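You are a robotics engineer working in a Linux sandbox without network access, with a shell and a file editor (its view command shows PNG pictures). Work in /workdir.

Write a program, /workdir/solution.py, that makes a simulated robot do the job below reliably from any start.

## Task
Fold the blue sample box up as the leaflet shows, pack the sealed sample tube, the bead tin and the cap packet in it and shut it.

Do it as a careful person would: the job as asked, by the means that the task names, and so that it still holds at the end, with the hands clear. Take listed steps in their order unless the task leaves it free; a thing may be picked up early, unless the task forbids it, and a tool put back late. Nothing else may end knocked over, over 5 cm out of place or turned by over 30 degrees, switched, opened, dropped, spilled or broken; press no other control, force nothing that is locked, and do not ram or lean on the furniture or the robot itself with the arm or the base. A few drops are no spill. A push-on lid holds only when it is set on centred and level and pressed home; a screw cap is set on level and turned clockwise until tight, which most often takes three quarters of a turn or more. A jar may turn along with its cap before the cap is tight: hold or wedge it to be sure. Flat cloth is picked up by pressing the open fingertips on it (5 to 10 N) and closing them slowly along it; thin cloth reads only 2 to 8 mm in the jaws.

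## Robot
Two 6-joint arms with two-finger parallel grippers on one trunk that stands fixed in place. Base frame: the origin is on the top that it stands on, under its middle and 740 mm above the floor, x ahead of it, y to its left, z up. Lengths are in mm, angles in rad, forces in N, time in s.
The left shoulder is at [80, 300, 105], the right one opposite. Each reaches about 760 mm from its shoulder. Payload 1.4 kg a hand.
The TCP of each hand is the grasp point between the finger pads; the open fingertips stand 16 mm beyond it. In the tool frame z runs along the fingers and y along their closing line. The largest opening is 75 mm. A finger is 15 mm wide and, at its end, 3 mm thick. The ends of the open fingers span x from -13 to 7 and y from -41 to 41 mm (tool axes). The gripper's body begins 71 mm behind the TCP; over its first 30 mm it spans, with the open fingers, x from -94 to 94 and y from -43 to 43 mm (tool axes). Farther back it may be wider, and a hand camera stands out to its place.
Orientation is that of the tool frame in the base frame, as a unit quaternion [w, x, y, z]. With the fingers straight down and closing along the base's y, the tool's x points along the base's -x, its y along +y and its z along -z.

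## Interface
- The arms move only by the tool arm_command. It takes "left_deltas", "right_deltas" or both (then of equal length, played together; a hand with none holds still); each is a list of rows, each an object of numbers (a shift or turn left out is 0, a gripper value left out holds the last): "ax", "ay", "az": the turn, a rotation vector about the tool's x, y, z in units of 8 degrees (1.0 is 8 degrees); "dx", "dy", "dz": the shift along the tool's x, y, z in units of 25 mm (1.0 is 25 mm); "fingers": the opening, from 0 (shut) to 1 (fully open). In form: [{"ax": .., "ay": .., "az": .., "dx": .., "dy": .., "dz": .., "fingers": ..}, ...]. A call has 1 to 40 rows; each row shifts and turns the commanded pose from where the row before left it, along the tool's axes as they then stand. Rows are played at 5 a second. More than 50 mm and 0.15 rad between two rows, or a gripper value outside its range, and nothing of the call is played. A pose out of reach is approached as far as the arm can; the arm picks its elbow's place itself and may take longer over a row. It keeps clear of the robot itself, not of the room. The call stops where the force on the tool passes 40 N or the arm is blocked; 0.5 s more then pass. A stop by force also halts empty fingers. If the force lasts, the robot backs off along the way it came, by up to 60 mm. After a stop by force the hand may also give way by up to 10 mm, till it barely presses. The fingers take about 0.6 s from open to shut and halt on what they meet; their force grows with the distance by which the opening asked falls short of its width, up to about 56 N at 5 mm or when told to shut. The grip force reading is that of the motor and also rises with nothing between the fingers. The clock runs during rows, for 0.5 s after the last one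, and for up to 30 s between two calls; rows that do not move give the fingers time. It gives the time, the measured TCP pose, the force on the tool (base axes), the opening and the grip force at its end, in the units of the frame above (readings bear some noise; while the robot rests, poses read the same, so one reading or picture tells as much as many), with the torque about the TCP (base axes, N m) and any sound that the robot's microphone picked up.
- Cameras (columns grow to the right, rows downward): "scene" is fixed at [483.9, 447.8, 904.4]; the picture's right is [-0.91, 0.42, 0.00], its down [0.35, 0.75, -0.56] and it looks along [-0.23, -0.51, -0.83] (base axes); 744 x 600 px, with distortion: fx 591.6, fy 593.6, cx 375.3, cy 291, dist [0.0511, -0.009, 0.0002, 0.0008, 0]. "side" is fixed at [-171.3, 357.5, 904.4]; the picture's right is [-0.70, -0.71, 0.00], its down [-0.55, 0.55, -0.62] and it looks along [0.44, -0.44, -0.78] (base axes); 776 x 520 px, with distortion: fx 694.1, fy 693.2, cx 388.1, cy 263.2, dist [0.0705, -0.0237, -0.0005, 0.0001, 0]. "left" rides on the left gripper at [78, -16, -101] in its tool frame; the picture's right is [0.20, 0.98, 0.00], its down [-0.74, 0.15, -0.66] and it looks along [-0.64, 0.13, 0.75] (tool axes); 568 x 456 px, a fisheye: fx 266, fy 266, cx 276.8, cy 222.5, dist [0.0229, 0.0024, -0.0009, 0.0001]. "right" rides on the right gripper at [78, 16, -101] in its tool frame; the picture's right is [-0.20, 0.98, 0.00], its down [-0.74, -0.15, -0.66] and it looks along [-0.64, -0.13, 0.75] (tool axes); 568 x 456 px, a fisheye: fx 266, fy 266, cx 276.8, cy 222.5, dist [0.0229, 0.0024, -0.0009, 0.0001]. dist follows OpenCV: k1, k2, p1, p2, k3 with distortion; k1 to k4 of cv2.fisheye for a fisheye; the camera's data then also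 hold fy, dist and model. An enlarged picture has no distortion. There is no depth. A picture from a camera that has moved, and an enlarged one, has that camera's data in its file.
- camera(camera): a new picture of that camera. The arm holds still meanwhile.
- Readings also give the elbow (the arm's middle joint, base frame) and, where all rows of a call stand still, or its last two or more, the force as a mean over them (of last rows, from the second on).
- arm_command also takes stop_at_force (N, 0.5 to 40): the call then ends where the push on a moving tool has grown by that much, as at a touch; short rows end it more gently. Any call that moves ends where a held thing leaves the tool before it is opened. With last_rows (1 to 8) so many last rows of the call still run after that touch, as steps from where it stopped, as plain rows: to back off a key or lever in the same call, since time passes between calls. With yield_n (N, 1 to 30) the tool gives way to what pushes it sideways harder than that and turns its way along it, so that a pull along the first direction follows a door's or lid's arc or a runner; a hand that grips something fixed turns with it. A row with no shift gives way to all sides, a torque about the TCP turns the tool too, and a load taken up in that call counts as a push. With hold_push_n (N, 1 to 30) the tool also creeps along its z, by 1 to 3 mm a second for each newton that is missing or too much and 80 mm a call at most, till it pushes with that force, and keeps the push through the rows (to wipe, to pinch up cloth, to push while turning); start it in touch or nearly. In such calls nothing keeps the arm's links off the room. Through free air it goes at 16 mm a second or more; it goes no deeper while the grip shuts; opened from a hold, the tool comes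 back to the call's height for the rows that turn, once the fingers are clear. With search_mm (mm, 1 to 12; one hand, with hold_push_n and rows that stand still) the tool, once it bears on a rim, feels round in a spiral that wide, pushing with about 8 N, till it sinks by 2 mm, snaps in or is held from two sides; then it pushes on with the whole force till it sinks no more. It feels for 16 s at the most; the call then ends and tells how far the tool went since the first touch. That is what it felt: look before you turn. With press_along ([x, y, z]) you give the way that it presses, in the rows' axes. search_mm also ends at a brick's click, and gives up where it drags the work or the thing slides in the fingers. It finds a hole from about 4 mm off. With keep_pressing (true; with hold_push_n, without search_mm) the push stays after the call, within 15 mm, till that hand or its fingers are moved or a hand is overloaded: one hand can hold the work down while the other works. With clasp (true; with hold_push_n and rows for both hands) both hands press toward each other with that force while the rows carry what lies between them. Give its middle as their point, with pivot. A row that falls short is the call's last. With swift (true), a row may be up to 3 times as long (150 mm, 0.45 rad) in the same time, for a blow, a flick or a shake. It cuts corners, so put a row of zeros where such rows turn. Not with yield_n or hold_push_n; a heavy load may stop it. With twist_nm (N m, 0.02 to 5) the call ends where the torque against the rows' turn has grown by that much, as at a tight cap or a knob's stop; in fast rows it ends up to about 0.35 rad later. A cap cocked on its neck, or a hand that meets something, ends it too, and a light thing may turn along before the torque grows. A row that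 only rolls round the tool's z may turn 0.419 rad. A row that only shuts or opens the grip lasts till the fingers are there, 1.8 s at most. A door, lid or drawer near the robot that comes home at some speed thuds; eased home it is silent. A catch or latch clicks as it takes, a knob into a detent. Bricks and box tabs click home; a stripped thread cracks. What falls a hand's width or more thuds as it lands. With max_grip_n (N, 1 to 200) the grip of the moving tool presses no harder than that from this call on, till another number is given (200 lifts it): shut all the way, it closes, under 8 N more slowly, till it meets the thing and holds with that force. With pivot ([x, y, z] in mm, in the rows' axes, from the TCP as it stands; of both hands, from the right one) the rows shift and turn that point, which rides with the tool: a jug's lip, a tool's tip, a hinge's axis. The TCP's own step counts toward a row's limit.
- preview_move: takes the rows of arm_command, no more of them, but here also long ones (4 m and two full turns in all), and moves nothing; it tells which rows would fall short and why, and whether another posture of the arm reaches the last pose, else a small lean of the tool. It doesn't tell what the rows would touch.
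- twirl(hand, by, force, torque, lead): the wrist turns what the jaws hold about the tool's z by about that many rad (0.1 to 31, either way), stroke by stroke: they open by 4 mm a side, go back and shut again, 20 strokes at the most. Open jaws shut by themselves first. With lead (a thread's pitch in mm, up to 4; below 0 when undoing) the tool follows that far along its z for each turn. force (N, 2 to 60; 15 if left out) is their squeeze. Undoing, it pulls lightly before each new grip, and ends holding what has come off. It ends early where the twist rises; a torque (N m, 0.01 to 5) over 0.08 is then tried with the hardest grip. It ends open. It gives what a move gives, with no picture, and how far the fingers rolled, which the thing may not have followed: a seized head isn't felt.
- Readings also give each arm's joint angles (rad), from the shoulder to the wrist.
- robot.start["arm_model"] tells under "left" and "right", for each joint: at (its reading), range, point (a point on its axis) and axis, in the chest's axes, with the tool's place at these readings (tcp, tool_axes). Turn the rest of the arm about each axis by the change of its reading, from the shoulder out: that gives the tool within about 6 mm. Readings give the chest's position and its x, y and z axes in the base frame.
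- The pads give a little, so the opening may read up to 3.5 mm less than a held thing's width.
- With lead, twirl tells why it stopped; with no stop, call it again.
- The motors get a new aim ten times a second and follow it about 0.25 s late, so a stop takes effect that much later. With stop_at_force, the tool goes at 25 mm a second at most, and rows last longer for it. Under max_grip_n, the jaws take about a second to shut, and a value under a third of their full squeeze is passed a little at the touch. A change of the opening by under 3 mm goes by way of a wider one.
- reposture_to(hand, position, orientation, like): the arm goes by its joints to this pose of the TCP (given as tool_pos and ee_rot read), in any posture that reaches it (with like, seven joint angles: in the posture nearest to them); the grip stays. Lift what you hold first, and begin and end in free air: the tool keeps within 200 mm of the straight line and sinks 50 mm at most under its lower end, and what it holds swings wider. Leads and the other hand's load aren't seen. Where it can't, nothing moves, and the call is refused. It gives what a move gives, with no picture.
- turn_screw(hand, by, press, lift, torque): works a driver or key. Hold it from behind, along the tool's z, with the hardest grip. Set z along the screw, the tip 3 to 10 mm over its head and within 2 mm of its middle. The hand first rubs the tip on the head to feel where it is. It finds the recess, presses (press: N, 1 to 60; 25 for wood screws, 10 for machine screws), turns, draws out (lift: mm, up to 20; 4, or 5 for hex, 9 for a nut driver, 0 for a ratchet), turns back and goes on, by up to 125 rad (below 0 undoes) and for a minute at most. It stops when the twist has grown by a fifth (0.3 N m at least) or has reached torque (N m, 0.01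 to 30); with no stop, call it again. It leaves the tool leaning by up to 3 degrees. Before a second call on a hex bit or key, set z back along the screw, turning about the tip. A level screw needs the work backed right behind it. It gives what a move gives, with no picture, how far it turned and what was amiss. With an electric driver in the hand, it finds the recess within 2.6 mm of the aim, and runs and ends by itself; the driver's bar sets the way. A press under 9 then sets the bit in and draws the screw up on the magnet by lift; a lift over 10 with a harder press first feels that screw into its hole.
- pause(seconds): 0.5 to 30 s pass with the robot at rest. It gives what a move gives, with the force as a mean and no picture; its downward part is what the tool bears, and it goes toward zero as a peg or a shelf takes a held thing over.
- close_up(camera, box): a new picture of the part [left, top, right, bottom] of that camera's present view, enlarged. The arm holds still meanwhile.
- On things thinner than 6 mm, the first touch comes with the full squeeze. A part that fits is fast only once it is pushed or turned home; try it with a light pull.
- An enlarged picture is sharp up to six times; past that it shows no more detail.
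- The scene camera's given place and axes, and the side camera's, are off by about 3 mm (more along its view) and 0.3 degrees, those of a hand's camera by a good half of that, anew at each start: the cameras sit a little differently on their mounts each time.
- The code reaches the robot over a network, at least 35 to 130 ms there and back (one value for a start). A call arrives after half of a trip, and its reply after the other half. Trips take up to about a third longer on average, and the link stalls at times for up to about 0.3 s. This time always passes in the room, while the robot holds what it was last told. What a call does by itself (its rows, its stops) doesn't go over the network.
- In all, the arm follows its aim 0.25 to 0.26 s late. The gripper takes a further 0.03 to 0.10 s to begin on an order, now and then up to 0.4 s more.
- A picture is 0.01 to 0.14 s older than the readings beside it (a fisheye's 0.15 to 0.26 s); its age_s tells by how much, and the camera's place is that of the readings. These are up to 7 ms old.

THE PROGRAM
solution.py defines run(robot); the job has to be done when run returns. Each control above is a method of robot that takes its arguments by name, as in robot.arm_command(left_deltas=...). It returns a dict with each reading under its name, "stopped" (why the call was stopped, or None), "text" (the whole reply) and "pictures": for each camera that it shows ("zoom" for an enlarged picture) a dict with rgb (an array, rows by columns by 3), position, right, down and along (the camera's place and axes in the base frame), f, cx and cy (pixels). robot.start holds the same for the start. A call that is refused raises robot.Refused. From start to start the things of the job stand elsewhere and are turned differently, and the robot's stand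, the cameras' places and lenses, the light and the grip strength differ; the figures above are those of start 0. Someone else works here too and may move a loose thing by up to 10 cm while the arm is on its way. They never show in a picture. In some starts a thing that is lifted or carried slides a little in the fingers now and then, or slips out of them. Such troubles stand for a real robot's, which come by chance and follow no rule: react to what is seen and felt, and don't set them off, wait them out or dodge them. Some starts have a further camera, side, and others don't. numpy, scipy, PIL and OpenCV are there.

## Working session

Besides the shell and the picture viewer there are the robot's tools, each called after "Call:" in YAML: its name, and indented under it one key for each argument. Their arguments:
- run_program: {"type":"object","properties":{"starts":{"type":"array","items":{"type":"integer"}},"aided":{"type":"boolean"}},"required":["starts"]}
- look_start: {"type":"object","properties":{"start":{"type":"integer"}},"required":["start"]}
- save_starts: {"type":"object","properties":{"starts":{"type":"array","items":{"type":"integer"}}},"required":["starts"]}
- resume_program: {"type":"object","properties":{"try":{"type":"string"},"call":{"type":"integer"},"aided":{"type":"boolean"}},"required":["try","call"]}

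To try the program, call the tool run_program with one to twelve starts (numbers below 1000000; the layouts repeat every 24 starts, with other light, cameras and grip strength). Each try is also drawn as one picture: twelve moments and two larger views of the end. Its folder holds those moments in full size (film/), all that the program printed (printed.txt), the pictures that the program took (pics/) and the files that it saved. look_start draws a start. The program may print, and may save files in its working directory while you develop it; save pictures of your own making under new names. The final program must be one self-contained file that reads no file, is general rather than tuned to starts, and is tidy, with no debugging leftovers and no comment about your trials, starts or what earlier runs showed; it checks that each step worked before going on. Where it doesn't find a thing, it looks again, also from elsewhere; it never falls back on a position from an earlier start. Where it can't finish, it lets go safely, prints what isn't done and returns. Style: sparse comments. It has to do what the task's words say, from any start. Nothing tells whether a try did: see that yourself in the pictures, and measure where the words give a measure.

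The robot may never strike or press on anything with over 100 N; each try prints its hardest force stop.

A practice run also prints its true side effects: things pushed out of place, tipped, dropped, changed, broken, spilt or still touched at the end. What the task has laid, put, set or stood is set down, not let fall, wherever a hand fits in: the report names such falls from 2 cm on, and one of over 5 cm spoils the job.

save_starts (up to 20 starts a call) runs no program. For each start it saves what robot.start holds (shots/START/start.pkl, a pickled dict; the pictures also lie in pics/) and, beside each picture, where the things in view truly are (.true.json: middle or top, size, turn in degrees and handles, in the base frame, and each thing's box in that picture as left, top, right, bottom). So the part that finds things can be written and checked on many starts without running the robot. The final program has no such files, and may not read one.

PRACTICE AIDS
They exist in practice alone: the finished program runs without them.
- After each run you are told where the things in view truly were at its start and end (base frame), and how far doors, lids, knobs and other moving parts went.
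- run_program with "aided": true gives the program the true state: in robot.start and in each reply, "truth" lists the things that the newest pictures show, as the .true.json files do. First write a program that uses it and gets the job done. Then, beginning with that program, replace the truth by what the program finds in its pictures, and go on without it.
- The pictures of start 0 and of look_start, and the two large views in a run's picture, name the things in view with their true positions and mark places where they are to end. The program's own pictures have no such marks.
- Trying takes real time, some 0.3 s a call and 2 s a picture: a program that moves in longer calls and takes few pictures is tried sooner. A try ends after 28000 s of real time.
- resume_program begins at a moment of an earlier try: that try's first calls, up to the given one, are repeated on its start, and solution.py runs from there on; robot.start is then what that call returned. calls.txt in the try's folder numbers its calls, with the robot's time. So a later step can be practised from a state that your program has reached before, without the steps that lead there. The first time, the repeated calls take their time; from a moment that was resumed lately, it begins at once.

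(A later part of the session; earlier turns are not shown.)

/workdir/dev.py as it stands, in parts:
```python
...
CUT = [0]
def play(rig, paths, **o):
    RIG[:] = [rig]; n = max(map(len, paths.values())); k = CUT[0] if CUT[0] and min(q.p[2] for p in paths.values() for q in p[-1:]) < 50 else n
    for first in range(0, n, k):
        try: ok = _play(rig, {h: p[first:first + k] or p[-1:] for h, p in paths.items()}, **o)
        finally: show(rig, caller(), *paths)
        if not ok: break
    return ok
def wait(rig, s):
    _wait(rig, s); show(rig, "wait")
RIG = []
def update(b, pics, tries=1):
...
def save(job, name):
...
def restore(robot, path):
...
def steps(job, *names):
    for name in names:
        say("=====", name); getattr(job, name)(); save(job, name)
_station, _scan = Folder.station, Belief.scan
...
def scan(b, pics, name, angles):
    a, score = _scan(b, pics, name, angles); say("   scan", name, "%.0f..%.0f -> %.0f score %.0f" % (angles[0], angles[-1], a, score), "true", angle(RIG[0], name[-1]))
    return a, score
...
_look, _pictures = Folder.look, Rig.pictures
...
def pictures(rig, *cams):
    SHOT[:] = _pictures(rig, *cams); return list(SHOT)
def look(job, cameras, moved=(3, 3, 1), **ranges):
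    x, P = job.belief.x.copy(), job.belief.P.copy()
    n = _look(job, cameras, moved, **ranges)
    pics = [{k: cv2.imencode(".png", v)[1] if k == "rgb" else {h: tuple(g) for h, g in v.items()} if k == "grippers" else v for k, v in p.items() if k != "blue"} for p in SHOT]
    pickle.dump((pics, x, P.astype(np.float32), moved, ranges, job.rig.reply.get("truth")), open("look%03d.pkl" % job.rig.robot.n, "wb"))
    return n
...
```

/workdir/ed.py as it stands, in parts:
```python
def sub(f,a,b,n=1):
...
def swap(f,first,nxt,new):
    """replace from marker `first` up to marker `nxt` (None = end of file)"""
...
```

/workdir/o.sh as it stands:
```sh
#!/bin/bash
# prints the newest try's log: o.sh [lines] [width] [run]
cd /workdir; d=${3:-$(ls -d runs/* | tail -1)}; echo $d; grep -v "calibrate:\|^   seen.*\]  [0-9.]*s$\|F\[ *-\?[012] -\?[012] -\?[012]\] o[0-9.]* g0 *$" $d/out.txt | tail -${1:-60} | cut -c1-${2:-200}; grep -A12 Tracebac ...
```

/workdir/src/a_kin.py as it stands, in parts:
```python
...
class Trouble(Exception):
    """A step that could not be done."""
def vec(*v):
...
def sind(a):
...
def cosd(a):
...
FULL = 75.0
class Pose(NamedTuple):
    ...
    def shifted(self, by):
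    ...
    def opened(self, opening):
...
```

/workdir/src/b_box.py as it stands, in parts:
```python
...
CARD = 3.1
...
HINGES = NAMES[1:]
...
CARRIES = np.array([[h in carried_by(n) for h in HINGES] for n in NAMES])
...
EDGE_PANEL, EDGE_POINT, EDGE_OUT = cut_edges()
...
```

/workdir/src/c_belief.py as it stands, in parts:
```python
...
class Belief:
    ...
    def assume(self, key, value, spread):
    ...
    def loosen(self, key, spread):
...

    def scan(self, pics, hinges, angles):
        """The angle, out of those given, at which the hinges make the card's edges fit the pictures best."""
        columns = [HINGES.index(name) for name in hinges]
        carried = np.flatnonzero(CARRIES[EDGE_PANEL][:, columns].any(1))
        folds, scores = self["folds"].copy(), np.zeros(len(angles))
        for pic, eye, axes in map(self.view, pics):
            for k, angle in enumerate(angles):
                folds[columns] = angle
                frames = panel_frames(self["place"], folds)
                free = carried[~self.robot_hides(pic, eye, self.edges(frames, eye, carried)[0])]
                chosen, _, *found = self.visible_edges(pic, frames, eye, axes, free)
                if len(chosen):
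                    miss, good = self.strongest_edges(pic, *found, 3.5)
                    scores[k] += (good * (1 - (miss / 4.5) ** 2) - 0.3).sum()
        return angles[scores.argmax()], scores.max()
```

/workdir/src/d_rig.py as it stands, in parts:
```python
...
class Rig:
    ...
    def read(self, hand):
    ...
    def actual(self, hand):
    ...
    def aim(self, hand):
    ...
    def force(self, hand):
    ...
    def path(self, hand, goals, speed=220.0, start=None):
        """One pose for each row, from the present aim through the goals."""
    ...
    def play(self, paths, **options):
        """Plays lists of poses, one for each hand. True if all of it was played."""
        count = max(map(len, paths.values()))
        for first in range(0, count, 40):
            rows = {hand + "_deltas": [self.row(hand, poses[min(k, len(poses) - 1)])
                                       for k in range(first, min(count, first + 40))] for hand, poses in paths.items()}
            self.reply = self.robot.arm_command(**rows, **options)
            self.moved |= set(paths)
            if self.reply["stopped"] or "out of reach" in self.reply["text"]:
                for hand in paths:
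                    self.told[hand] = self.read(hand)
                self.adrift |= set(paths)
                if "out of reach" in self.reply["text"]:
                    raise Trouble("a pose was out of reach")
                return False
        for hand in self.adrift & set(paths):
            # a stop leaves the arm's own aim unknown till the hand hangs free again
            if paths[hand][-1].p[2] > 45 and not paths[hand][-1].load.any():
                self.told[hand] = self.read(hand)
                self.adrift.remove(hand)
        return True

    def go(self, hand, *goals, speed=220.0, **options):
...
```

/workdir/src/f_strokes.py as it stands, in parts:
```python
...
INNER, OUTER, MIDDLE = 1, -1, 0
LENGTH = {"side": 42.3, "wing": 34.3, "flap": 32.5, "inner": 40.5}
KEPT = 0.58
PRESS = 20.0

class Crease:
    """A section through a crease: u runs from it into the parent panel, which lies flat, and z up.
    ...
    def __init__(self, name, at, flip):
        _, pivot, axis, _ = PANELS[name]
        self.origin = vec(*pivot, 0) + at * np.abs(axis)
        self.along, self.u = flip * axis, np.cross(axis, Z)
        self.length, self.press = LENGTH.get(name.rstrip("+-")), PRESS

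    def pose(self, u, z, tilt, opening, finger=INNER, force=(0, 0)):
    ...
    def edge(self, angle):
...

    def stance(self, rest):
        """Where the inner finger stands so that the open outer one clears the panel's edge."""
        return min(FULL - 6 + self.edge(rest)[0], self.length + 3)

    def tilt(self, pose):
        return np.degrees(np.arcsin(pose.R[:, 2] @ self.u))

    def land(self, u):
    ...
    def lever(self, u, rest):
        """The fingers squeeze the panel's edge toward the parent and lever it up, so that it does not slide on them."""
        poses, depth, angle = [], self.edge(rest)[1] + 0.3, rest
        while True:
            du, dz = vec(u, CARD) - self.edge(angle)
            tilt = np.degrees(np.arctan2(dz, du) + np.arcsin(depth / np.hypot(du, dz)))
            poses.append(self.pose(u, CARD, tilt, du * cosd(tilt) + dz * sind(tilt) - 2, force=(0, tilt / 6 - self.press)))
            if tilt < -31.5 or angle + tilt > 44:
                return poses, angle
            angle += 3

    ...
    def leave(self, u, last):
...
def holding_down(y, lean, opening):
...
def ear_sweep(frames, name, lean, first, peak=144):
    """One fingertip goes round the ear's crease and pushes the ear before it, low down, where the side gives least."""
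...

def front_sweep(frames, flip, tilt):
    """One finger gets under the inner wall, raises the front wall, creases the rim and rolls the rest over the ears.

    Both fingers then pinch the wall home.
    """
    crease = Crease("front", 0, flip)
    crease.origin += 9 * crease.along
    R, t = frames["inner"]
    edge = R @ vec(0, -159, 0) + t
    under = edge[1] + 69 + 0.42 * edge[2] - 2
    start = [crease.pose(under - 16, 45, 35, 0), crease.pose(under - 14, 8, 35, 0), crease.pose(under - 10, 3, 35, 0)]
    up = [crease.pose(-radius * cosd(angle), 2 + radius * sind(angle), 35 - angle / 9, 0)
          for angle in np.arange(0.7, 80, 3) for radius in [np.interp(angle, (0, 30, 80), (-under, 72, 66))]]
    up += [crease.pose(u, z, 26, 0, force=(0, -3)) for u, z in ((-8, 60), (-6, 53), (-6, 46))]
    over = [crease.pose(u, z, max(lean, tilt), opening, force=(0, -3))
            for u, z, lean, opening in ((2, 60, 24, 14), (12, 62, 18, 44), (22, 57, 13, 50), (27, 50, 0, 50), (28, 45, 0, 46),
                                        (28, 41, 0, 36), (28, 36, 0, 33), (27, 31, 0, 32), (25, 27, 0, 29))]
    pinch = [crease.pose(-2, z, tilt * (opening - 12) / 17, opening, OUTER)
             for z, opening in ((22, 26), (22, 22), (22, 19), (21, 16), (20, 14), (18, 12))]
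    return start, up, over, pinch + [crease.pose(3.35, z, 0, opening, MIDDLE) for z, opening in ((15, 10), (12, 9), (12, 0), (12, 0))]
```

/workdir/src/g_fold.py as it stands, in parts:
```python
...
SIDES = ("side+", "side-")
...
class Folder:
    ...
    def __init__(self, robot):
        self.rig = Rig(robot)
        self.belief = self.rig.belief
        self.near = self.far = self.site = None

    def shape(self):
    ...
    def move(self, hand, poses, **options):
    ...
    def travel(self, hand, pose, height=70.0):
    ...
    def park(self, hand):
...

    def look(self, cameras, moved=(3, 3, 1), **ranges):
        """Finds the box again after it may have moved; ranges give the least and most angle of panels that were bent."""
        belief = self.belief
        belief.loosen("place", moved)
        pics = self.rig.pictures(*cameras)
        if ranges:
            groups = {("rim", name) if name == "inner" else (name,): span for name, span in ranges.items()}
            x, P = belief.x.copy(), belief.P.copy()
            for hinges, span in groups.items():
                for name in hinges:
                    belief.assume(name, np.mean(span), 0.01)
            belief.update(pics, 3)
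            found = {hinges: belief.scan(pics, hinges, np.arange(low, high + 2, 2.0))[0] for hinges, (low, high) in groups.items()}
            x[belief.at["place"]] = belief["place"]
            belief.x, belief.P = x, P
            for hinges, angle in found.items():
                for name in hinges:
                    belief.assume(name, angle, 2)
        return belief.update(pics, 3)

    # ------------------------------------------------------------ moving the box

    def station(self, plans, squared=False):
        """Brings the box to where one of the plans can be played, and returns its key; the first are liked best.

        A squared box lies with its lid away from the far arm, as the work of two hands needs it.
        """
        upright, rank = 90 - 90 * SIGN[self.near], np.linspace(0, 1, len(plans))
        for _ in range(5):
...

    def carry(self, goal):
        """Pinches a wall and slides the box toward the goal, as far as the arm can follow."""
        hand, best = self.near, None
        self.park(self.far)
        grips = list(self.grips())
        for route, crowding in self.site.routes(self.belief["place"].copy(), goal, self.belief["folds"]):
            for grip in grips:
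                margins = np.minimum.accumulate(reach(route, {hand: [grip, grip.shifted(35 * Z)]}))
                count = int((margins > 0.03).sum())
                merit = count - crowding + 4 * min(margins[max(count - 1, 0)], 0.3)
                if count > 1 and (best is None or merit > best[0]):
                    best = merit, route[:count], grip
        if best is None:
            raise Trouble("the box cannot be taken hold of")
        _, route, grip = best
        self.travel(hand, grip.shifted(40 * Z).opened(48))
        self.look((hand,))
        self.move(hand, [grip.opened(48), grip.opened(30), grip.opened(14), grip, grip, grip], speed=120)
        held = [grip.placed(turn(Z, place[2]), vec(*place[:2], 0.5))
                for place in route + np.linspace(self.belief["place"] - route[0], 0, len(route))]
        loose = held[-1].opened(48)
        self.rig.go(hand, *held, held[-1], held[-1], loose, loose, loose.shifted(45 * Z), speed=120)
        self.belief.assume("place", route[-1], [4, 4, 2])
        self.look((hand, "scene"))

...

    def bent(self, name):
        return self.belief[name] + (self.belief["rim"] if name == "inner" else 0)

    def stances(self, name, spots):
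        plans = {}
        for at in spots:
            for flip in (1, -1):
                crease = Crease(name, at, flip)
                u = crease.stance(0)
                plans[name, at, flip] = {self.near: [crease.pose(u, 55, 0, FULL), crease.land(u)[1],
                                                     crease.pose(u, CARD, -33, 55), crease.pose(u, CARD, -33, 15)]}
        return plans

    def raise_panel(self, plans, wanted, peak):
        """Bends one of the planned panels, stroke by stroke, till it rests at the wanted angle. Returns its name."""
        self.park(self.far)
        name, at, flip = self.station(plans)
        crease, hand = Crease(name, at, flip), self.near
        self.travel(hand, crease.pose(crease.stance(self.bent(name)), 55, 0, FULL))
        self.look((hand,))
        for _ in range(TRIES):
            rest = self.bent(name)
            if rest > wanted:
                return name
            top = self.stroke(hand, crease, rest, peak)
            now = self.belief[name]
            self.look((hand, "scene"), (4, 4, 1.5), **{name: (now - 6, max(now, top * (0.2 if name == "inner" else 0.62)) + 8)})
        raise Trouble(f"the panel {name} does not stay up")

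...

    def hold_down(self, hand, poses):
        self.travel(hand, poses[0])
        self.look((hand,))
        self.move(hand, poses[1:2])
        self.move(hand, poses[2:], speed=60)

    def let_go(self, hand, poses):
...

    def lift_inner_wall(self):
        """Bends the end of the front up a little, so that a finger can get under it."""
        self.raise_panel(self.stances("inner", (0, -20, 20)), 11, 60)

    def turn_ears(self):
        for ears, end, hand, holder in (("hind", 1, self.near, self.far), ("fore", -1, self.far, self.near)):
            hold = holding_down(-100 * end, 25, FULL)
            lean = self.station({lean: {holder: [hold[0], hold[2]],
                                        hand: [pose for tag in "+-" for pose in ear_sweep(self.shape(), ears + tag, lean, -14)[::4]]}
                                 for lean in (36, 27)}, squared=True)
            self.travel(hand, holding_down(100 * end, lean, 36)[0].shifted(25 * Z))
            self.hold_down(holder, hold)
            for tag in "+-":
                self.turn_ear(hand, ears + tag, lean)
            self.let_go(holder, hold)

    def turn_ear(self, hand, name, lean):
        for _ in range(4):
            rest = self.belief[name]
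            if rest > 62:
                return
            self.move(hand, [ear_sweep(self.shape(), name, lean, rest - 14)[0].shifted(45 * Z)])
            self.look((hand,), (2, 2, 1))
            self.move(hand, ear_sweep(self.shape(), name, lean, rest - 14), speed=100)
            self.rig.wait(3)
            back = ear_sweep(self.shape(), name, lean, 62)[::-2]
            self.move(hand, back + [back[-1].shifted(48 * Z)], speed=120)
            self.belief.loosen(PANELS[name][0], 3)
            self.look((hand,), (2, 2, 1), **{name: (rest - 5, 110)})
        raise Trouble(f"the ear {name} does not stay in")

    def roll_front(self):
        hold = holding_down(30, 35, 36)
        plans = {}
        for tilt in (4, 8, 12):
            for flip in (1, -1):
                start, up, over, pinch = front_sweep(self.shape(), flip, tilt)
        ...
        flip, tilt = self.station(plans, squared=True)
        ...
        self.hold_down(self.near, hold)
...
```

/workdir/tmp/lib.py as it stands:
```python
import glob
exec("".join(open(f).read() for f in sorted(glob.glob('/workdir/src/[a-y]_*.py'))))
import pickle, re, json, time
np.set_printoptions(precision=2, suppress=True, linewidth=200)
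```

View /workdir/runs/039_start1/film.png

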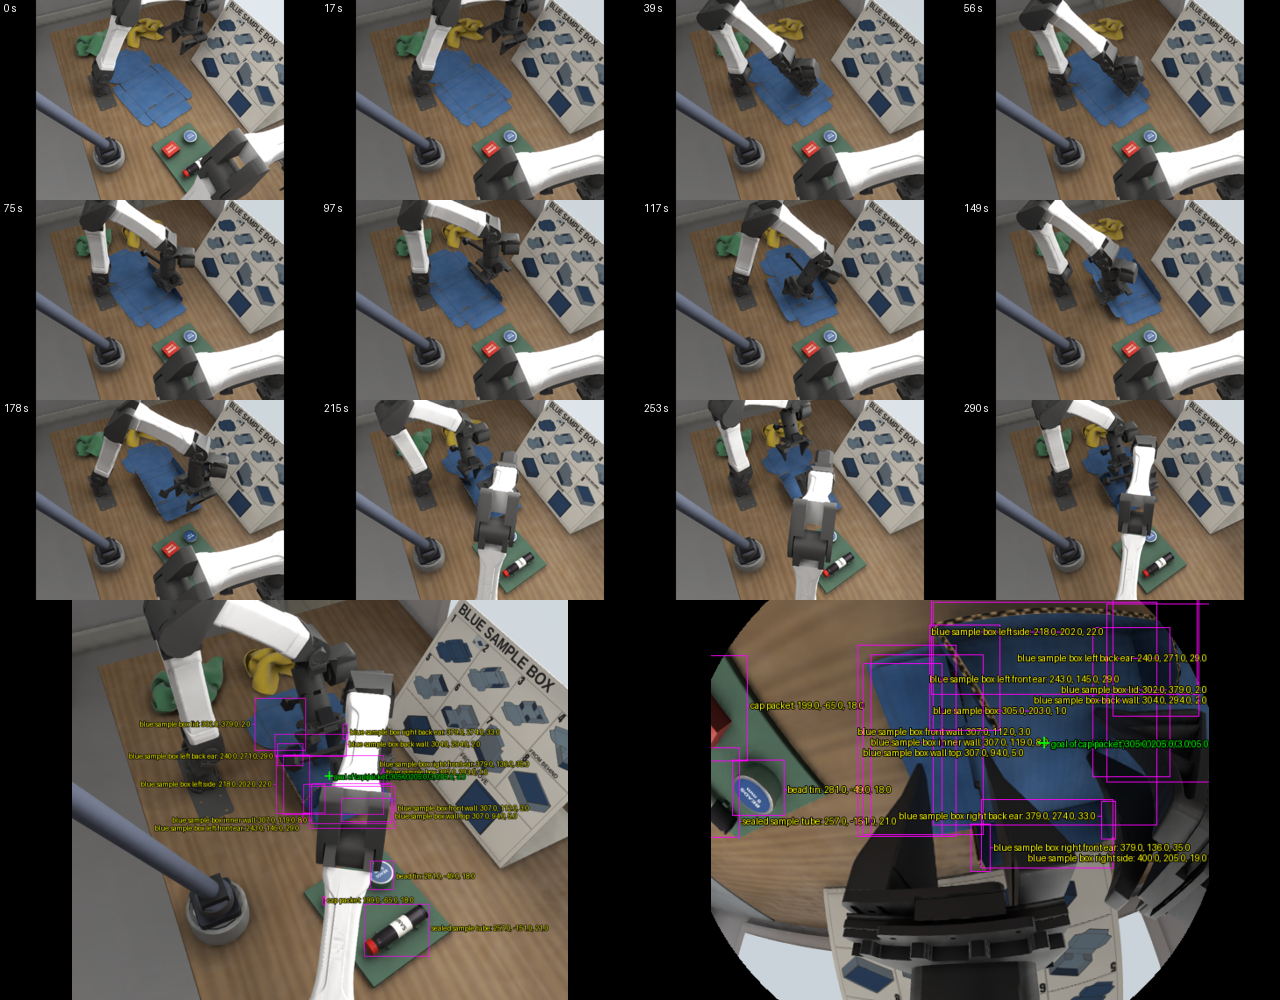

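```bash
cd /workdir; grep -A42 "station ('side+'" runs/039_start1/out.txt | grep -v "^   seen\|wait" | cut -c1-170; grep -A12 "station ('inner'" runs/039_start1/out.txt | grep -v "^   seen\|wait" | cut -c1-170
```

```text
station ('side+', 0, -1) 0.0s [241.8 209.1  14.2] margin 0.37 crowd 13
30.9 #18 raise_panel:1094 |l [92.2 -0.1 56.4] d[-0.1 -0.1 1.4] r[-0.2 -0.1 0.1] F[ 1 -1 0] o74.9 g0  
31.9 #20 stroke:1109 |l [92.3 0.2 14.4] d[0. 0.2 2.1] r[-0.1 -0.1 0.3] F[0 0 1] o74.9 g0  
33.4 #21 stroke:1110 |l [93. 0.4 0.2] d[ 0.7 0.4 -1.2] r[ 0.6 -0.3 -0.1] F[-6 -2 26] o74.4 g0  
39.3 #22 stroke:1114 |l [66.9 2.1 5.8] d[-12.7 2.1 -13.2] r[-0.4 3.4 0.2] F[-5 -3 23] o19.0 g0 box 249 210 15 z2 t0 side+=10  
41.7 #23 stroke:1121 |l [92.1 -0.1 55.3] d[-0.2 -0.1 0.3] r[-0.2 -0.3 0.2] F[0 0 1] o74.9 g0 box 249 210 14 z2 t0  
   scan ('side+',) -6..44 -> 10 score 108 true 10.5
43.4 #26 stroke:1109 |l [91.1 -0.2 13.7] d[-0.8 -0.2 1.4] r[ 0.1 -0.1 0.1] F[-2 0 0] o74.9 g0  
44.8 #27 stroke:1110 |l [92.8 -0.6 -0.3] d[ 0.9 -0.6 -1.7] r[ 0.4 -0.3 -0.1] F[-5 -1 23] o74.1 g0  
50.1 #28 stroke:1114 |l [76.5 3. 11.3] d[-1.6 3. -6.4] r[ 0.8 0.5 -0.2] F[ 1 -3 24] o54.3 g6 box 252 211 15 z2 t0 side+=67  
55.6 #30 stroke:1121 |l [83.5 0.6 16.2] d[0. 0. 0.] r[0. 0. 0.] F[ 1 -1 3] o43.9 g0 box 238 210 13 z2 t0 side+=36  ['stopped in row 2 (left hand): the force on the tool p
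   scan ('side+',) 4..50 -> 28 score 67 true 35.8
58.2 #33 stroke:1109 |l [78.6 1.3 5.4] d[-7.7 1.3 -6.9] r[ 0.1 2.6 -0.1] F[-1 1 0] o74.9 g0 box 223 210 12 z2 t0  
59.6 #34 stroke:1110 |l [76.7 4.1 -3.1] d[-9.6 4.1 -4.5] r[ 1.2 2.4 -0.2] F[-7 -5 36] o74.1 g0  
61.2 #35 stroke:1114 |l [84.4 2.6 1.3] d[0. 0. 0.] r[0. 0. 0.] F[ 3 -3 14] o59.0 g0 box 228 211 12 z2 t0  ['stopped in row 5 (left hand): the force on the tool passed its
68.1 #37 stroke:1121 |l [84.7 1.1 51.1] d[0. 0. 0.] r[0. 0. 0.] F[-1 0 -1] o74.6 g0 box 225 211 12 z2 t0  
   scan ('side+',) 27..87 -> 35 score 98 true 35.7
70.1 #40 stroke:1109 |l [86.6 -0.6 13.4] d[ 1.3 -0.6 1.1] r[-0.2 -0.4 0.1] F[0 0 0] o74.6 g0  
71.6 #41 stroke:1110 |l [87.6 -0.1 -0.5] d[ 2.3 -0.1 -1.9] r[ 0.2 -0.5 0.1] F[-2 -2 24] o74.1 g0  
75.4 #42 stroke:1114 |l [67.7 1.5 0.5] d[-11.6 1.5 -4.2] r[0.4 2.7 0.3] F[ 0 -3 26] o32.2 g6 box 227 211 12 z1 t0 side+=87  
82.0 #44 stroke:1121 |l [85.3 -0.1 54.3] d[-0. -0.1 -0.7] r[ 0.2 -0.1 -0. ] F[ 0 0 -1] o74.6 g0 box 227 212 12 z2 t0 side+=48  
   scan ('side+',) 29..87 -> 49 score 76 true 48.5
83.9 #47 stroke:1109 |l [79.2 -0.8 13.7] d[ 0.3 -0.8 1.4] r[-0.1 -0.2 0.1] F[0 0 1] o74.6 g0  
85.4 #48 stroke:1110 |l [79.8 -0.2 0.1] d[ 0.9 -0.2 -1.3] r[ 0.3 -0.3 0.1] F[-6 -3 27] o74.1 g0  
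89.9 #49 stroke:1118 |l [56.5 -0.4 7.1] d[ 6.1 -0.4 -0.4] r[ 0.1 -1.7 0.3] F[ 2 0 14] o20.3 g4 box 226 212 12 z2 t0 side+=135 hind+=-2 fore+=-2  
96.8 #51 stroke:1121 |l [79.1 -0.6 55.3] d[ 0.2 -0.6 0.3] r[-0.2 -0.1 0.1] F[-1 0 -1] o74.6 g0 box 223 212 12 z2 t0 side+=78  
   scan ('side+',) 43..105 -> 77 score 50 true 78.0
99.2 #54 carry:1064 |l [ 81.4 -12.5 62.5] d[-0.1 -0.5 0.5] r[ 0.1 0.2 -0.2] F[ 1 -1 1] o47.6 g0  
station ('inner', 0, 1) 0.0s [303.2 198.7   1.6] margin 0.36 crowd 6
166.7 #88 raise_panel:1094 |l [ -1.3 -127.6 55.2] d[-1.3 0.3 0.2] r[-0.2 0.1 -0.4] F[1 0 0] o74.9 g0  
167.7 #90 stroke:1109 |l [ -1.7 -128. 12.9] d[-1.7 -0.1 0.6] r[-0.3 -0.2 -0.5] F[1 0 1] o74.9 g0  
169.1 #91 stroke:1110 |l [ -3.4 -127.6 -1.8] d[-3.4 0.2 -3.2] r[-0.1 0.9 -0.5] F[ 1 3 26] o74.6 g0  
175.3 #92 stroke:1114 |l [ -3.4 -119.7 12.5] d[-3.4 -5. -6.3] r[-1.6 0.9 -0.6] F[ 2 -6 17] o45.2 g0 box 307 203 1 z2 t0 rim=13  
177.7 #93 stroke:1121 |l [ -1.3 -128. 54.3] d[-1.3 -0.1 -0.7] r[-0.3 -0. -0.3] F[0 1 0] o74.9 g0 box 307 206 2 z2 t0 side+=76  
   scan ('rim', 'inner') -6..20 -> 8 score 68 true 1.0
SAVED lift_inner_wall call 95 box 307 206 2 z2 t0 rim=13 side-=78 side+=76 
===== turn_ears
station 27 0.0s [302.6 206.7   1.6] margin 0.16 crowd 7
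```

```bash
cd /workdir; cat > tmp/e1.py <<'E'
import sys; sys.path.insert(0,'/workdir')
from ed import *
f='src/f_strokes.py'
sub(f,'"flap": 32.5, "inner": 40.5}\nKEPT = 0.58\n','"flap": 32.5, "rim": 46.8, "front": 44.7}\n')
sub(f,'''        self.origin = vec(*pivot, 0) + at * np.abs(axis)
        self.along, self.u = flip * axis, np.cross(axis, Z)
        self.length, self.press = LENGTH.get(name.rstrip("+-")), PRESS
''','''        self.name, self.along, self.u = name, flip * axis, np.cross(axis, Z)
        self.origin = vec(*pivot, 0) + at * self.along + 186 * Y * name.startswith("wing")
        self.length, self.press = LENGTH.get(name.rstrip("+-")), PRESS
''')
swap(f,'    def stance(self, rest):','    def tilt(self','''    def stance(self, rest, overhang=0):
        """Where the inner finger stands so that the open outer one clears the panel's edge."""
        return min(FULL - 6 + self.edge(rest)[0] - overhang, 32 if self.name == "rim" else self.length + 3)

''')
swap(f,'        poses, depth, angle = [], self.edge','    def carry(','''        poses, depth = [], self.edge(rest)[1] + 0.3
        for angle in np.arange(rest, 100, 3):
            du, dz = vec(u, CARD) - self.edge(angle)
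            tilt = np.degrees(np.arctan2(dz, du) + np.arcsin(depth / np.hypot(du, dz)))
            pose = self.pose(u, CARD, tilt, du * cosd(tilt) + dz * sind(tilt) - 2, force=(0, tilt / 6 - self.press))
            if angle + tilt < 46 or not poses:
                poses[:] = [poses[0] + [pose] if poses else [pose] * 4]
            elif len(poses) == 1 or len(poses[-1]) == 3:
                poses.append([pose])
            else:
                poses[-1].append(pose)
            if tilt < -31.5:
                break
        return poses

''')
swap(f,'def front_sweep(',None,'''def front_roll(flip, rest):
    """The outer finger gets under the front wall and raises it; the inner one rolls the rest over the ears and home."""
    crease = Crease("front", 9, flip)
    up = []
    for angle in np.linspace(rest - 10, 92, 2 + int((102 - rest) / 6)):
        slope = max(angle, 55)
        u, z = crease.edge(angle) + 14 * vec(cosd(slope), -sind(slope))
        up.append(crease.pose(u, max(z, 3), 35, FULL, OUTER, 4.5 * (angle > rest) * vec(sind(slope), cosd(slope))))
    start = [up[0].shifted(-12 * crease.u + lift * Z) for lift in (45, 0)]
    over = [crease.pose(-CARD / 2, 30, tilt, opening, OUTER, (5, 0)) for tilt, opening in ((33, 62), (30, 52), (28, 43))]
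    for angle in (0, 22, 40, 54, 66, 78, 90):
        u, z = vec(6.7, 44.7) + 24 * vec(cosd(angle), -sind(angle)) + CARD / 2 * vec(sind(angle), cosd(angle))
        tilt = np.interp(angle, (0, 30, 66, 90), (27, 15, 4, 0))
        over += [crease.pose(u, z, tilt, (u + CARD / 2) / cosd(tilt), INNER, (5 - 3 * sind(angle), -4 * cosd(angle)))] * 2
    pinch = [crease.pose(3.35, z, 0, opening, MIDDLE) for z, opening in ((19, 6), (18, 6), (17, 0), (16, 0), (16, 0))]
    return start, up, over, pinch
''')
f='src/g_fold.py'
sub(f,'self.near = self.far = self.site = None','self.near = self.far = self.site = None\n        self.doubt = {}')
swap(f,'    def look(self','    # ------------------------------------------------------------ moving the box','''    def look(self, cameras, moved=(3, 3, 1)):
        """Finds the box again after it may have moved, and the angles of the panels that are in doubt."""
        belief = self.belief
        belief.loosen("place", moved)
        pics = self.rig.pictures(*cameras)
        if self.doubt:
            x, P = belief.x.copy(), belief.P.copy()
            for name, span in self.doubt.items():
                belief.assume(name, np.mean(span), 0.01)
            belief.update(pics, 3)
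            found = {name: belief.scan(pics, name, np.arange(low, high + 2, 2.0)) for name, (low, high) in self.doubt.items()}
            x[belief.at["place"]] = belief["place"]
            belief.x, belief.P, self.doubt = x, P, {}
            for name, (angle, _) in found.items():
                belief.assume(name, angle, 2)
        return belief.update(pics, 3)

    def withdraw(self, hand):
        rig = self.rig
        for _ in range(3):
            now = rig.actual(hand)
            if now.p[2] > 60 and hand not in rig.adrift:
                return
            rig.told[hand] = rig.told[hand].opened(now.opening)
            loose = rig.aim(hand)._replace(load=np.zeros(6), opening=min(FULL, now.opening + 20))
            with suppress(Trouble):
                rig.go(hand, loose.shifted(-6 * loose.R[:, 2]), loose.shifted(max(20, 75 - now.p[2]) * Z), speed=100, max_grip_n=200)

    def persist(self, step):
        """Does a step; where it goes wrong, lets go, looks again and goes on from what it sees."""
        for left in range(3, -1, -1):
            try:
                return step()
            except Trouble:
                if not left:
                    raise
                for hand in (self.far, self.near):
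                    self.withdraw(hand)
                self.look((self.near, self.far, "scene", "side"), (10, 10, 4))

''')
swap(f,'    def bent(self','    def stances','')
sub(f,'u = crease.stance(0)\n','u = self.stance(crease)\n')
sub(f,'    def stances(self','''    def stance(self, crease):
        rest = self.belief[crease.name]
        hook = LENGTH["rim"] * max(0, cosd(rest + self.belief["rim"])) if crease.name == "front" else 0
        return crease.stance(rest, hook)

    def stances(self''')
swap(f,'    def raise_panel','    def hold_down','''    def raise_panel(self, names, spots, wanted, peak):
        """Bends the panels, stroke by stroke, till they rest at the wanted angle."""
        hand = self.near
        while left := [name for name in names if self.belief[name] < wanted]:
            self.park(self.far)
            crease = Crease(*self.station({key: plan for name in left for key, plan in self.stances(name, spots).items()}))
            self.travel(hand, crease.pose(self.stance(crease), 55, 0, FULL))
            self.look((hand,))
            for _ in range(TRIES):
                if self.belief[crease.name] >= wanted:
                    break
                self.stroke(hand, crease, peak)
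                self.look((hand, "scene"), (4, 4, 1.5))
            else:
                raise Trouble(f"the panel {crease.name} does not stay up")

    def stroke(self, hand, crease, peak):
        """Bends a panel from its rest as far toward the peak as one grip allows."""
        rig, rest, u = self.rig, self.belief[crease.name], self.stance(crease)
        above, *down = crease.land(u)
        self.move(hand, [above])
        self.move(hand, down, speed=60)
        crease.press = np.clip(18 + 26 - rig.force(hand)[2], 12, 30)
        self.doubt[crease.name] = rest - 6, np.interp(rest, (10, 25, 42), (44, 84, 0.62 * peak + 8))
        if rest < 42:
            for poses in crease.lever(u, rest):
                self.move(hand, [pose.opened(0) for pose in poses], max_grip_n=12 if rest < 5 else 9)
                if rig.read(hand).opening < poses[-1].opening - 9:
                    break
            rig.told[hand] = rig.told[hand].opened(rig.read(hand).opening + 4)
        else:
            poses = crease.carry(u, rest + 3, 2.6, peak)
            self.move(hand, poses, max_grip_n=200)
        if rig.read(hand).opening > poses[-1].opening - 12 or rest > 15:
            rig.wait(3)
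        self.move(hand, crease.leave(u, poses[-1]), speed=120, max_grip_n=200)

    def raise_sides(self):
        self.raise_panel(SIDES, (0, -20, 20, -40, 40), 74, 155)

''')
swap(f,'    def lift_inner_wall','    def turn_ears','')
sub(f,'''            self.move(hand, ear_sweep(self.shape(), name, lean, rest - 14), speed=100)
''','''            self.doubt[name] = rest - 5, 110
            self.move(hand, ear_sweep(self.shape(), name, lean, rest - 14), speed=100)
''')
sub(f,', (2, 2, 1), **{name: (rest - 5, 110)})',', (2, 2, 1))')
swap(f,'    def roll_front',None,'''    def crease_front(self):
        """Creases the rim and starts the front wall, so that a finger gets under it."""
        self.raise_panel(["rim"], (15,), 72, 152)
        self.raise_panel(["front"], (15,), 20, 60)

    def roll_front(self):
        hand, hold, plans = self.far, holding_down(30, 35, 36), {}
        for flip in (1, -1):
            start, up, over, pinch = front_roll(flip, self.belief["front"])
            plans[flip] = {self.near: [hold[0], hold[2]], hand: [*start, up[-1], pinch[0], pinch[0].shifted(45 * Z)]}
        flip = self.station(plans, squared=True)
        self.travel(hand, front_roll(flip, self.belief["front"])[0][0])
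        self.hold_down(self.near, hold)
        self.look((hand,))
        start, up, over, pinch = front_roll(flip, self.belief["front"])
        self.move(hand, start, speed=100)
        self.move(hand, up + over + pinch, speed=60)
        self.move(hand, [pinch[-1].opened(36)] * 2 + [pinch[-1].opened(36).shifted(50 * Z)])
        self.let_go(self.near, hold)
''')
f='src/c_belief.py'
sub(f,'''def scan(self, pics, hinges, angles):
        """The angle, out of those given, at which the hinges make the card's edges fit the pictures best."""
        columns = [HINGES.index(name) for name in hinges]
        carried = np.flatnonzero(CARRIES[EDGE_PANEL][:, columns].any(1))''','''def scan(self, pics, hinge, angles):
        """The angle, out of those given, at which the hinge makes the card's edges fit the pictures best."""
        column = HINGES.index(hinge)
        carried = np.flatnonzero(CARRIES[EDGE_PANEL, column])''')
sub(f,'folds[columns] = angle','folds[column] = angle')
f='src/d_rig.py'
sub(f,'''                if "out of reach" in self.reply["text"]:
                    raise Trouble("a pose was out of reach")
                return False
''','''                raise Trouble(self.reply["stopped"] or "a pose was out of reach")
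''')
sub(f,'''                self.adrift.remove(hand)
        return True
''','''                self.adrift.remove(hand)
''')
sub(f,' True if all of it was played.','')
f='dev.py'
sub(f,'''        try: ok = _play''','''        try: _play''')
sub(f,'''        if not ok: break
    return ok
''','')
sub(f,'angle(RIG[0], name[-1])','angle(RIG[0], name)')
sub(f,'''def look(job, cameras, moved=(3, 3, 1), **ranges):
''','''def look(job, cameras, moved=(3, 3, 1)):
    ranges = dict(job.doubt)
''')
sub(f,'_look(job, cameras, moved, **ranges)','_look(job, cameras, moved)')
sub(f,'getattr(job, name)(); save','job.persist(getattr(job, name)); save')
E
python3 tmp/e1.py; cat > exp/r1.py <<'E'
TRIES = 6
def run(robot):
    job = restore(robot, "039_start1/turn_ears")
    job.belief.assume("rim", 13, 2); job.belief.assume("inner", 1, 1)
    job.withdraw(job.near); job.withdraw(job.far)
    job.crease_front(); save(job, "crease_front")
    CUT[0] = 5
    job.roll_front(); save(job, "roll_front")
    job.rig.pictures("scene", "left", "right")
E
./build.sh exp/r1.py; cat > tmp/t.py <<'E'
exec(open('/workdir/tmp/lib.py').read())
c=Crease("side+",0,1)
for rest in (0,14,29,40):
    print(rest,[[ (round(c.tilt(p)),round(p.opening)) for p in ch[-1:]]+[len(ch)] for ch in c.lever(c.stance(rest),rest)])
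c=Crease("front",9,1)
for part in front_roll(1,25):
    print([ (round((p.p-c.origin)@c.u),round(p.p[2]),round(c.tilt(p)),round(p.opening)) for p in part])
E
python3 tmp/t.py
```

```text
0 [[(-33, 59), 23]]
14 [[(-33, 53), 24]]
29 [[(-11, 60), 13], [(-16, 56), 3], [(-20, 53), 3], [(-24, 49), 3], [(-28, 45), 3], [(-31, 42), 2]]
40 [[(1, 65), 5], [(-3, 62), 3], [(-7, 59), 3], [(-10, 55), 3], [(-14, 51), 3], [(-17, 47), 3], [(-19, 42), 3]]
[(-17, 70, 35, 75), (-17, 25, 35, 75)]
[(-5, 25, 35, 75), (-4, 26, 35, 75), (-2, 30, 35, 75), (0, 34, 35, 75), (3, 38, 35, 75), (6, 42, 35, 75), (9, 45, 35, 75), (12, 48, 35, 75), (15, 50, 35, 75), (18, 51, 35, 75), (21, 52, 35, 75), (24, 53, 35, 75), (27, 54, 35, 75), (30, 54, 35, 75)]
[(24, 47, 33, 62), (21, 43, 30, 52), (17, 40, 28, 43), (15, 38, 27, 36), (15, 38, 27, 36), (14, 32, 18, 33), (14, 32, 18, 33), (12, 28, 12, 28), (12, 28, 12, 28), (10, 25, 8, 24), (10, 25, 8, 24), (8, 23, 4, 19), (8, 23, 4, 19), (6, 21, 2, 15), (6, 21, 2, 15), (3, 21, 0, 10), (3, 21, 0, 10)]
[(3, 19, 0, 6), (3, 18, 0, 6), (3, 17, 0, 0), (3, 16, 0, 0), (3, 16, 0, 0)]
```

Call:
resume_program:
  try: "039_start1"
  call: 131
  aided: true

```text
start 1: the program ran to its end; ended at 384 s after 70 calls; force stops 2, the hardest at 40 N; side effects: sample box inner is still touched; picture: runs/040_start1/film.png
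truly, at the start (base frame, mm): blue sample box middle [244.0, 209.0, 2.0], turned 14.0 degrees; sealed sample tube middle [257.0, -151.0, 21.0], turned -170.0 degrees; blue sample box inside top [244.0, 210.0, 3.0], turned 14.0 degrees; bead tin middle [281.0, -49.0, 18.0], turned -170.0 degrees; cap packet middle [199.0, -65.0, 18.0], turned -166.0 degrees; blue sample box right back ear middle [322.0, 322.0, 2.0], turned to 0.0 degrees (shut 90.0, open 0.0); blue sample box right side middle [344.0, 234.0, 2.0], turned to 0.0 degrees (shut 90.0, open 0.0); blue sample box right lid wing middle [290.0, 405.0, 2.0], turned to 0.0 degrees (shut 90.0, open 0.0); blue sample box right front ear middle [367.0, 144.0, 2.0], turned to -0.0 degrees (shut 90.0, open 0.0); blue sample box back wall middle [222.0, 297.0, 2.0], turned to -0.0 degrees (shut 90.0, open 0.0); blue sample box lid middle [201.0, 380.0, 2.0], turned to 0.0 degrees (shut 90.0, open 0.0); blue sample box front wall middle [267.0, 121.0, 2.0], turned to -0.0 degrees (shut 90.0, open 0.0); blue sample box wall top middle [273.0, 97.0, 2.0], turned to -0.0 degrees (shut 90.0, open 0.0); box leaflet middle [577.0, 93.0, 133.0], turned -88.0 degrees; sample board middle [248.0, -101.0, 7.0], turned -170.0 degrees; blue sample box inner wall middle [279.0, 73.0, 2.0], turned to 0.0 degrees (shut 90.0, open 0.0)
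truly, at the end (base frame, mm): blue sample box middle [284.0, 157.0, 2.0], turned 0.0 degrees; sealed sample tube middle [257.0, -151.0, 21.0], turned -170.0 degrees; blue sample box inside top [284.0, 158.0, 3.0], turned 0.0 degrees; bead tin middle [281.0, -49.0, 18.0], turned -170.0 degrees; cap packet middle [199.0, -65.0, 18.0], turned -166.0 degrees; blue sample box inner wall middle [284.0, 68.0, 55.0], turned to 57.2 degrees (shut 90.0, open 0.0); blue sample box wall top middle [284.0, 56.0, 35.0], turned to 26.9 degrees (shut 90.0, open 0.0); blue sample box front wall middle [284.0, 72.0, 17.0], turned to 44.5 degrees (shut 90.0, open 0.0); blue sample box back wall middle [284.0, 247.0, 2.0], turned to 0.3 degrees (shut 90.0, open 0.0); blue sample box left front ear middle [224.0, 88.0, 28.0], turned to 82.8 degrees (shut 90.0, open 0.0); blue sample box right back ear middle [346.0, 227.0, 28.0], turned to 79.6 degrees (shut 90.0, open 0.0); blue sample box left back ear middle [221.0, 226.0, 27.0], turned to 80.5 degrees (shut 90.0, open 0.0); blue sample box right front ear middle [344.0, 85.0, 28.0], turned to 76.3 degrees (shut 90.0, open 0.0); blue sample box left side middle [198.0, 157.0, 23.0], turned to 78.0 degrees (shut 90.0, open 0.0); blue sample box right side middle [370.0, 157.0, 23.0], turned to 77.3 degrees (shut 90.0, open 0.0); blue sample box lid middle [283.0, 333.0, 2.0], turned to -0.3 degrees (shut 90.0, open 0.0)
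truly, parts that move: blue sample box right back ear turns from 90 (shut) to 0 (open) degrees: 0 at the start, -2.4 to 141.8 on the way, 79.6 at the end; blue sample box right side turns from 90 (shut) to 0 (open) degrees: 0 at the start, 0 to 135.6 on the way, 77.3 at the end; blue sample box right lid wing turns from 90 (shut) to 0 (open) degrees: 0 at the start, 0 to 0.3 on the way, 0.3 at the end; blue sample box right front ear turns from 90 (shut) to 0 (open) degrees: -0 at the start, -2.5 to 133.8 on the way, 76.3 at the end; blue sample box back wall turns from 90 (shut) to 0 (open) degrees: -0 at the start, -0.5 to 0.3 on the way, 0.3 at the end; blue sample box lid turns from 90 (shut) to 0 (open) degrees: 0 at the start, -0.3 to 0.7 on the way, -0.3 at the end; blue sample box front wall turns from 90 (shut) to 0 (open) degrees: -0 at the start, -0.4 to 82.8 on the way, 44.5 at the end; blue sample box wall top turns from 90 (shut) to 0 (open) degrees: -0 at the start, -0.6 to 140 on the way, 26.9 at the end
```

```bash
cd /workdir; ./o.sh 70 190
```

```text
runs/040_start1
261.8 #135 park:931 |r [ -16.8 -536.6 149.1] d[-0. -0.7 -0.9] r[-0.2 -0.3 0.2] F[ 1 -1 -1] o74.1 g0 side+=77  
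station ('rim', 15, 1) 0.0s [303.3 206.1   1.4] margin 0.38 crowd 8
   seen ['left'] [279 176] [303.2 206.6   1.7]  !fore+ 80(76) !hind+ 88(81) !hind- 87(82) 0.2s
270.4 #139 stroke:1131 |l [ -18. -127.5 -1.5] d[-3. -0.8 -2.9] r[-0.2 0.9 -0.4] F[ 3 2 24] o74.6 g0 box 307 206 2 z2 t0  
275.5 #140 stroke:1136 |l [ -21.8 -112.7 11.6] d[-6.8 0.1 -7. ] r[-0.5 1.5 -0.7] F[ 1 0 27] o55.9 g5 box 307 205 2 z2 t0 inner=15 rim=56  
279.1 #141 wait  
281.7 #142 stroke:1145 |l [ -16.6 -126.8 55. ] d[-1.6 -0.1 -0. ] r[-0.2 0.2 -0.6] F[-1 1 0] o74.9 g0 inner=3 rim=28  
   seen ['left', 'scene'] [570 362] [302.9 205.    1.6]  !fore+ 80(76) !hind+ 88(80) !hind- 87(81) 0.4s
   scan rim 6..52 -> 28 score 72 true 28.1
   seen ['left', 'scene'] [573 363] [302.8 204.9   1.6]  !fore+ 80(76) !hind+ 88(80) !hind- 87(81) 0.4s
285.5 #146 stroke:1131 |l [ -16.8 -123.5 -1.5] d[-1.8 -1.5 -2.9] r[-0.2 0.6 -0.4] F[ 2 5 26] o74.6 g0  
289.5 #147 stroke:1136 |l [ -19.3 -100.6 1.8] d[-4.3 12.2 -8.6] r[ 3.3 0.7 -0.8] F[ 3 4 26] o27.6 g9 box 307 203 2 z2 t0 inner=9 rim=93  
293.1 #148 wait  
295.2 #149 stroke:1145 |l [ -16.9 -122.7 54.2] d[-1.9 -0.7 -0.8] r[-0.4 0.2 -0.3] F[-2 1 0] o74.9 g0 inner=4 rim=52  
   seen ['left', 'scene'] [503 315] [302.8 202.7   1.5]  !rim 57(52) !inner -0(4) !fore+ 80(76) !hind+ 88(80) !hind- 86(81) 0.4s
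   scan rim 24..90 -> 56 score 38 true 51.5
   seen ['left', 'scene'] [511 321] [302.7 202.8   1.5]  !rim 55(52) !inner 1(4) !fore+ 80(76) !hind+ 88(80) !hind- 86(81) 0.4s
298.9 #153 stroke:1131 |l [ -17.7 -118.7 -1.5] d[-2.7 -1.1 -2.9] r[-0.4 0.6 -0.4] F[ 1 2 27] o74.6 g0  
303.5 #154 stroke:1142 |l [-18.3 -90.2 4.6] d[-3.3 -3.5 -2.7] r[-1.2 1. -0.5] F[ 1 -1 20] o15.1 g0 box 306 202 2 z2 t0 inner=10 rim=140 fore-=89 fore+=89  
307.1 #155 wait  
309.5 #156 stroke:1145 |l [ -16.7 -118.7 54.9] d[-1.7 -1. -0.1] r[-0.1 0.1 -0.6] F[-1 1 0] o74.9 g0 inner=4 rim=80 fore-=83 fore+=76  
   seen ['left', 'scene'] [478 265] [302.7 202.6   1.5]  !rim 76(80) !inner 1(4) !fore+ 80(76) !hind+ 87(80) !hind- 86(81) 0.4s
   scan rim 49..103 -> 83 score 18 true 79.9
   seen ['left', 'scene'] [478 292] [302.8 202.6   1.5]  !rim 84(80) !inner 1(4) !fore+ 80(76) !hind+ 87(80) !hind- 86(81) 0.4s
station ('front', 15, 1) 0.0s [302.8 202.6   1.5] margin 0.41 crowd 7
   seen ['left'] [282 196] [303.2 202.4   1.5]  !rim 84(80) !inner 1(4) !fore+ 80(76) !hind+ 87(80) !hind- 86(81) 0.2s
314.7 #162 stroke:1131 |l [-16.8 -89.6 -1.1] d[-1.8 -2.4 -2.5] r[-0.3 0.8 -0.4] F[ 1 3 26] o74.9 g0  
319.6 #163 stroke:1136 |l [-18.7 -75.9 12.6] d[-3.7 -2.6 -5.9] r[-0.6 0.9 -0.7] F[ 2 -3 22] o46.8 g3 box 307 206 1 z2 t0 front=42 rim=92  
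323.2 #164 wait box 307 211 1 z2 t0 front=35 rim=99  
325.6 #165 stroke:1145 |l [-16.6 -88.7 54.7] d[-1.6 -1.5 -0.3] r[-0.1 0.2 -0.6] F[-1 1 0] o74.9 g0 box 307 216 1 z2 t0 rim=80 front=16  
   seen ['left', 'scene'] [552 339] [303.4 216.2   0.6]  !front 19(16) !rim 84(80) !inner 1(4) !fore+ 80(76) !hind+ 87(80) !hind- 85(81) 0.6s
   scan front -6..44 -> 16 score 72 true 16.2
   seen ['left', 'scene'] [536 369] [303.3 216.3   0.6]  !rim 84(80) !inner 1(4) !fore+ 80(76) !hind+ 87(80) !hind- 85(81) 0.4s
329.6 #169 stroke:1131 |l [-18.2 -82.1 -1.5] d[-3.2 -1.3 -2.9] r[-0.5 0.7 -0. ] F[ 1 -2 26] o74.6 g0  
335.1 #170 stroke:1136 |l [-17.5 -71.6 12.4] d[-2.5 -5.7 -5.1] r[-1.7 0.7 -0.9] F[ 1 -7 16] o39.3 g13 box 307 228 0 z2 t0 front=51 rim=87 side+=75  
338.7 #171 wait  
341.1 #172 stroke:1145 |l [-16.9 -81.2 54.4] d[-1.9 -0.4 -0.6] r[-0.1 0.2 -0.5] F[-2 1 -1] o74.9 g0 box 307 233 0 z2 t0 rim=80 front=25  
   seen ['left', 'scene'] [482   0] [303.3 216.3   0.6]  !front 36(25) !rim 84(80) !side+ 79(75) !fore+ 80(76) !hind+ 87(80) !hind- 85(80) 0.9s
   scan front 10..62 -> 40 score 19 true 24.7
   seen ['left', 'scene'] [470   0] [303.3 216.3   0.6]  !front 40(25) !rim 84(80) !side+ 79(75) !fore+ 80(76) !hind+ 87(80) !hind- 85(80) 0.4s
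SAVED crease_front call 174 box 307 233 0 z2 t0 inner=4 rim=80 front=25 fore-=82 fore+=76 side-=77 side+=75 hind-=80 hind+=80 
   seen ['left'] [199   0] [303.3 216.3   0.6]  !front 40(25) !rim 84(80) !side+ 79(75) !fore+ 80(76) !hind+ 87(80) !hind- 85(80) 0.2s
349.8 #177 carry:1085 |l [ 78.2 -12.1 22.1] d[-3.3 -0.1 0.1] r[ 0.2 0.6 -0.2] F[ 1 -1 5] o2.1 g50 box 303 234 0 z2 t0 side+=89 fore+=78 front=18  
350.8 #178 carry:1085 |l [ 78.1 -12.1 22.1] d[-3.4 -0.1 0.1] r[ 0.2 0.6 -0.2] F[1 0 3] o2.1 g50  
355.6 #179 carry:1089 |l [ 60.9 -89.2 65.8] d[-1.4 -0.3 -1.7] r[-0.2 0.3 -0.2] F[-1 -1 -2] o47.6 g0 box 284 156 0 z2 t0 side+=78  
   seen ['left', 'scene'] [482 269] [281.6 153.1   0. ]  !front 39(18) !rim 84(80) !fore+ 80(76) !hind+ 87(80) !hind- 85(80) 0.5s
station 1 29.3s [281.6 153.1   0. ] margin 0.06 crowd 0
360.7 #182 roll_front:1198 |r [ -3.3 -101.4 68.9] d[ 5.7 -19.3 -8. ] r[-4.9 0.5 -4.2] F[ 3 -18 5] o72.8 g0  
   seen ['left'] [254 148] [281.4 153.3  -0.2]  !front 39(18) !rim 84(80) !fore+ 80(76) !hind+ 87(80) !hind- 85(80) 0.2s
365.9 #186 hold_down:1154 |l [-8.2 33. 0.2] d[-8.2 3. -6.4] r[ 1.1 1.7 -0.5] F[-2 1 24] o35.9 g0 box 284 156 0 z1 t0  
   seen ['right'] [181  94] [282.2 154.4   0.2]  !front 37(18) !rim 84(80) !fore+ 80(76) !hind+ 87(80) !hind- 85(80) 0.2s
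369.3 #189 roll_front:1203 |r [ -9.6 -57. 46.8] d[-0.6 6. 4.8] r[ 1.5 -0.1 -0. ] F[ 0 -2 -2] o74.1 g1 front=52  
371.0 #190 roll_front:1203 |r [ -9.8 -50.8 50.3] d[-0.8 -2.8 -1.9] r[-0.7 -0.3 -0.1] F[-2 -5 -1] o74.4 g2 rim=78 front=63 fore+=81 side+=76  
372.6 #191 roll_front:1203 |r [-10.3 -48.8 44.1] d[-1.3 -0.8 1.1] r[ 0.2 -0. -0. ] F[ 2 -5 4] o53.8 g10 inner=6 rim=72 front=82 fore-=100 fore+=101 side-=79 side+=78  
374.2 #192 roll_front:1203 |r [-11.3 -56.2 33.9] d[-2.3 -1.1 1.9] r[0.2 0.3 0.3] F[-2 -7 14] o47.6 g48 box 284 157 0 z1 t0 inner=12 rim=92 front=70 fore-=104 side-=86 side+=87  
375.9 #193 roll_front:1203 |r [-11.1 -55.3 30.4] d[-2.1 3.4 5.8] r[1.7 0.2 0.3] F[ 1 -5 16] o47.1 g46 inner=21 rim=90 front=74 fore-=108 fore+=105 side-=91 side+=91  
377.6 #194 roll_front:1203 |r [-10.9 -58.1 27.4] d[-1.9 7.5 6.7] r[2.5 0.1 0.2] F[ 1 1 12] o38.0 g48 inner=119 rim=5 front=79 fore-=97 fore+=88 side+=88  
379.7 #195 roll_front:1203 |r [-11.1 -58.1 22.6] d[-2.1 7.5 6.6] r[ 2.5 0.3 -0. ] F[0 0 9] o35.1 g45 inner=128 rim=-0 front=82 fore-=89 side-=90  
380.5 #196 roll_front:1203 |r [-11. -58. 21.9] d[-2. 7.6 5.9] r[ 2.5 0.3 -0. ] F[1 1 8] o34.6 g42  
382.0 #197 roll_front:1204 |r [-10.6 -66.9 63.4] d[-1.6 -1.3 -2.6] r[-0.2 0.2 0.3] F[-3 -3 -1] o35.9 g0 inner=57 rim=26 front=45 fore-=83 fore+=76 side-=78 side+=77  
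383.8 #198 let_go:1157 |l [-1. 62. 50.5] d[-1. 0.5 -1.1] r[ 0. 0.3 -0.2] F[ 0 0 -1] o35.9 g0 box 284 157 0 z2 t0  
SAVED roll_front call 198 box 284 157 0 z2 t0 inner=57 rim=27 front=44 fore-=83 hind+=80 hind-=80 fore+=76 side-=78 side+=77 
17:46:02
```

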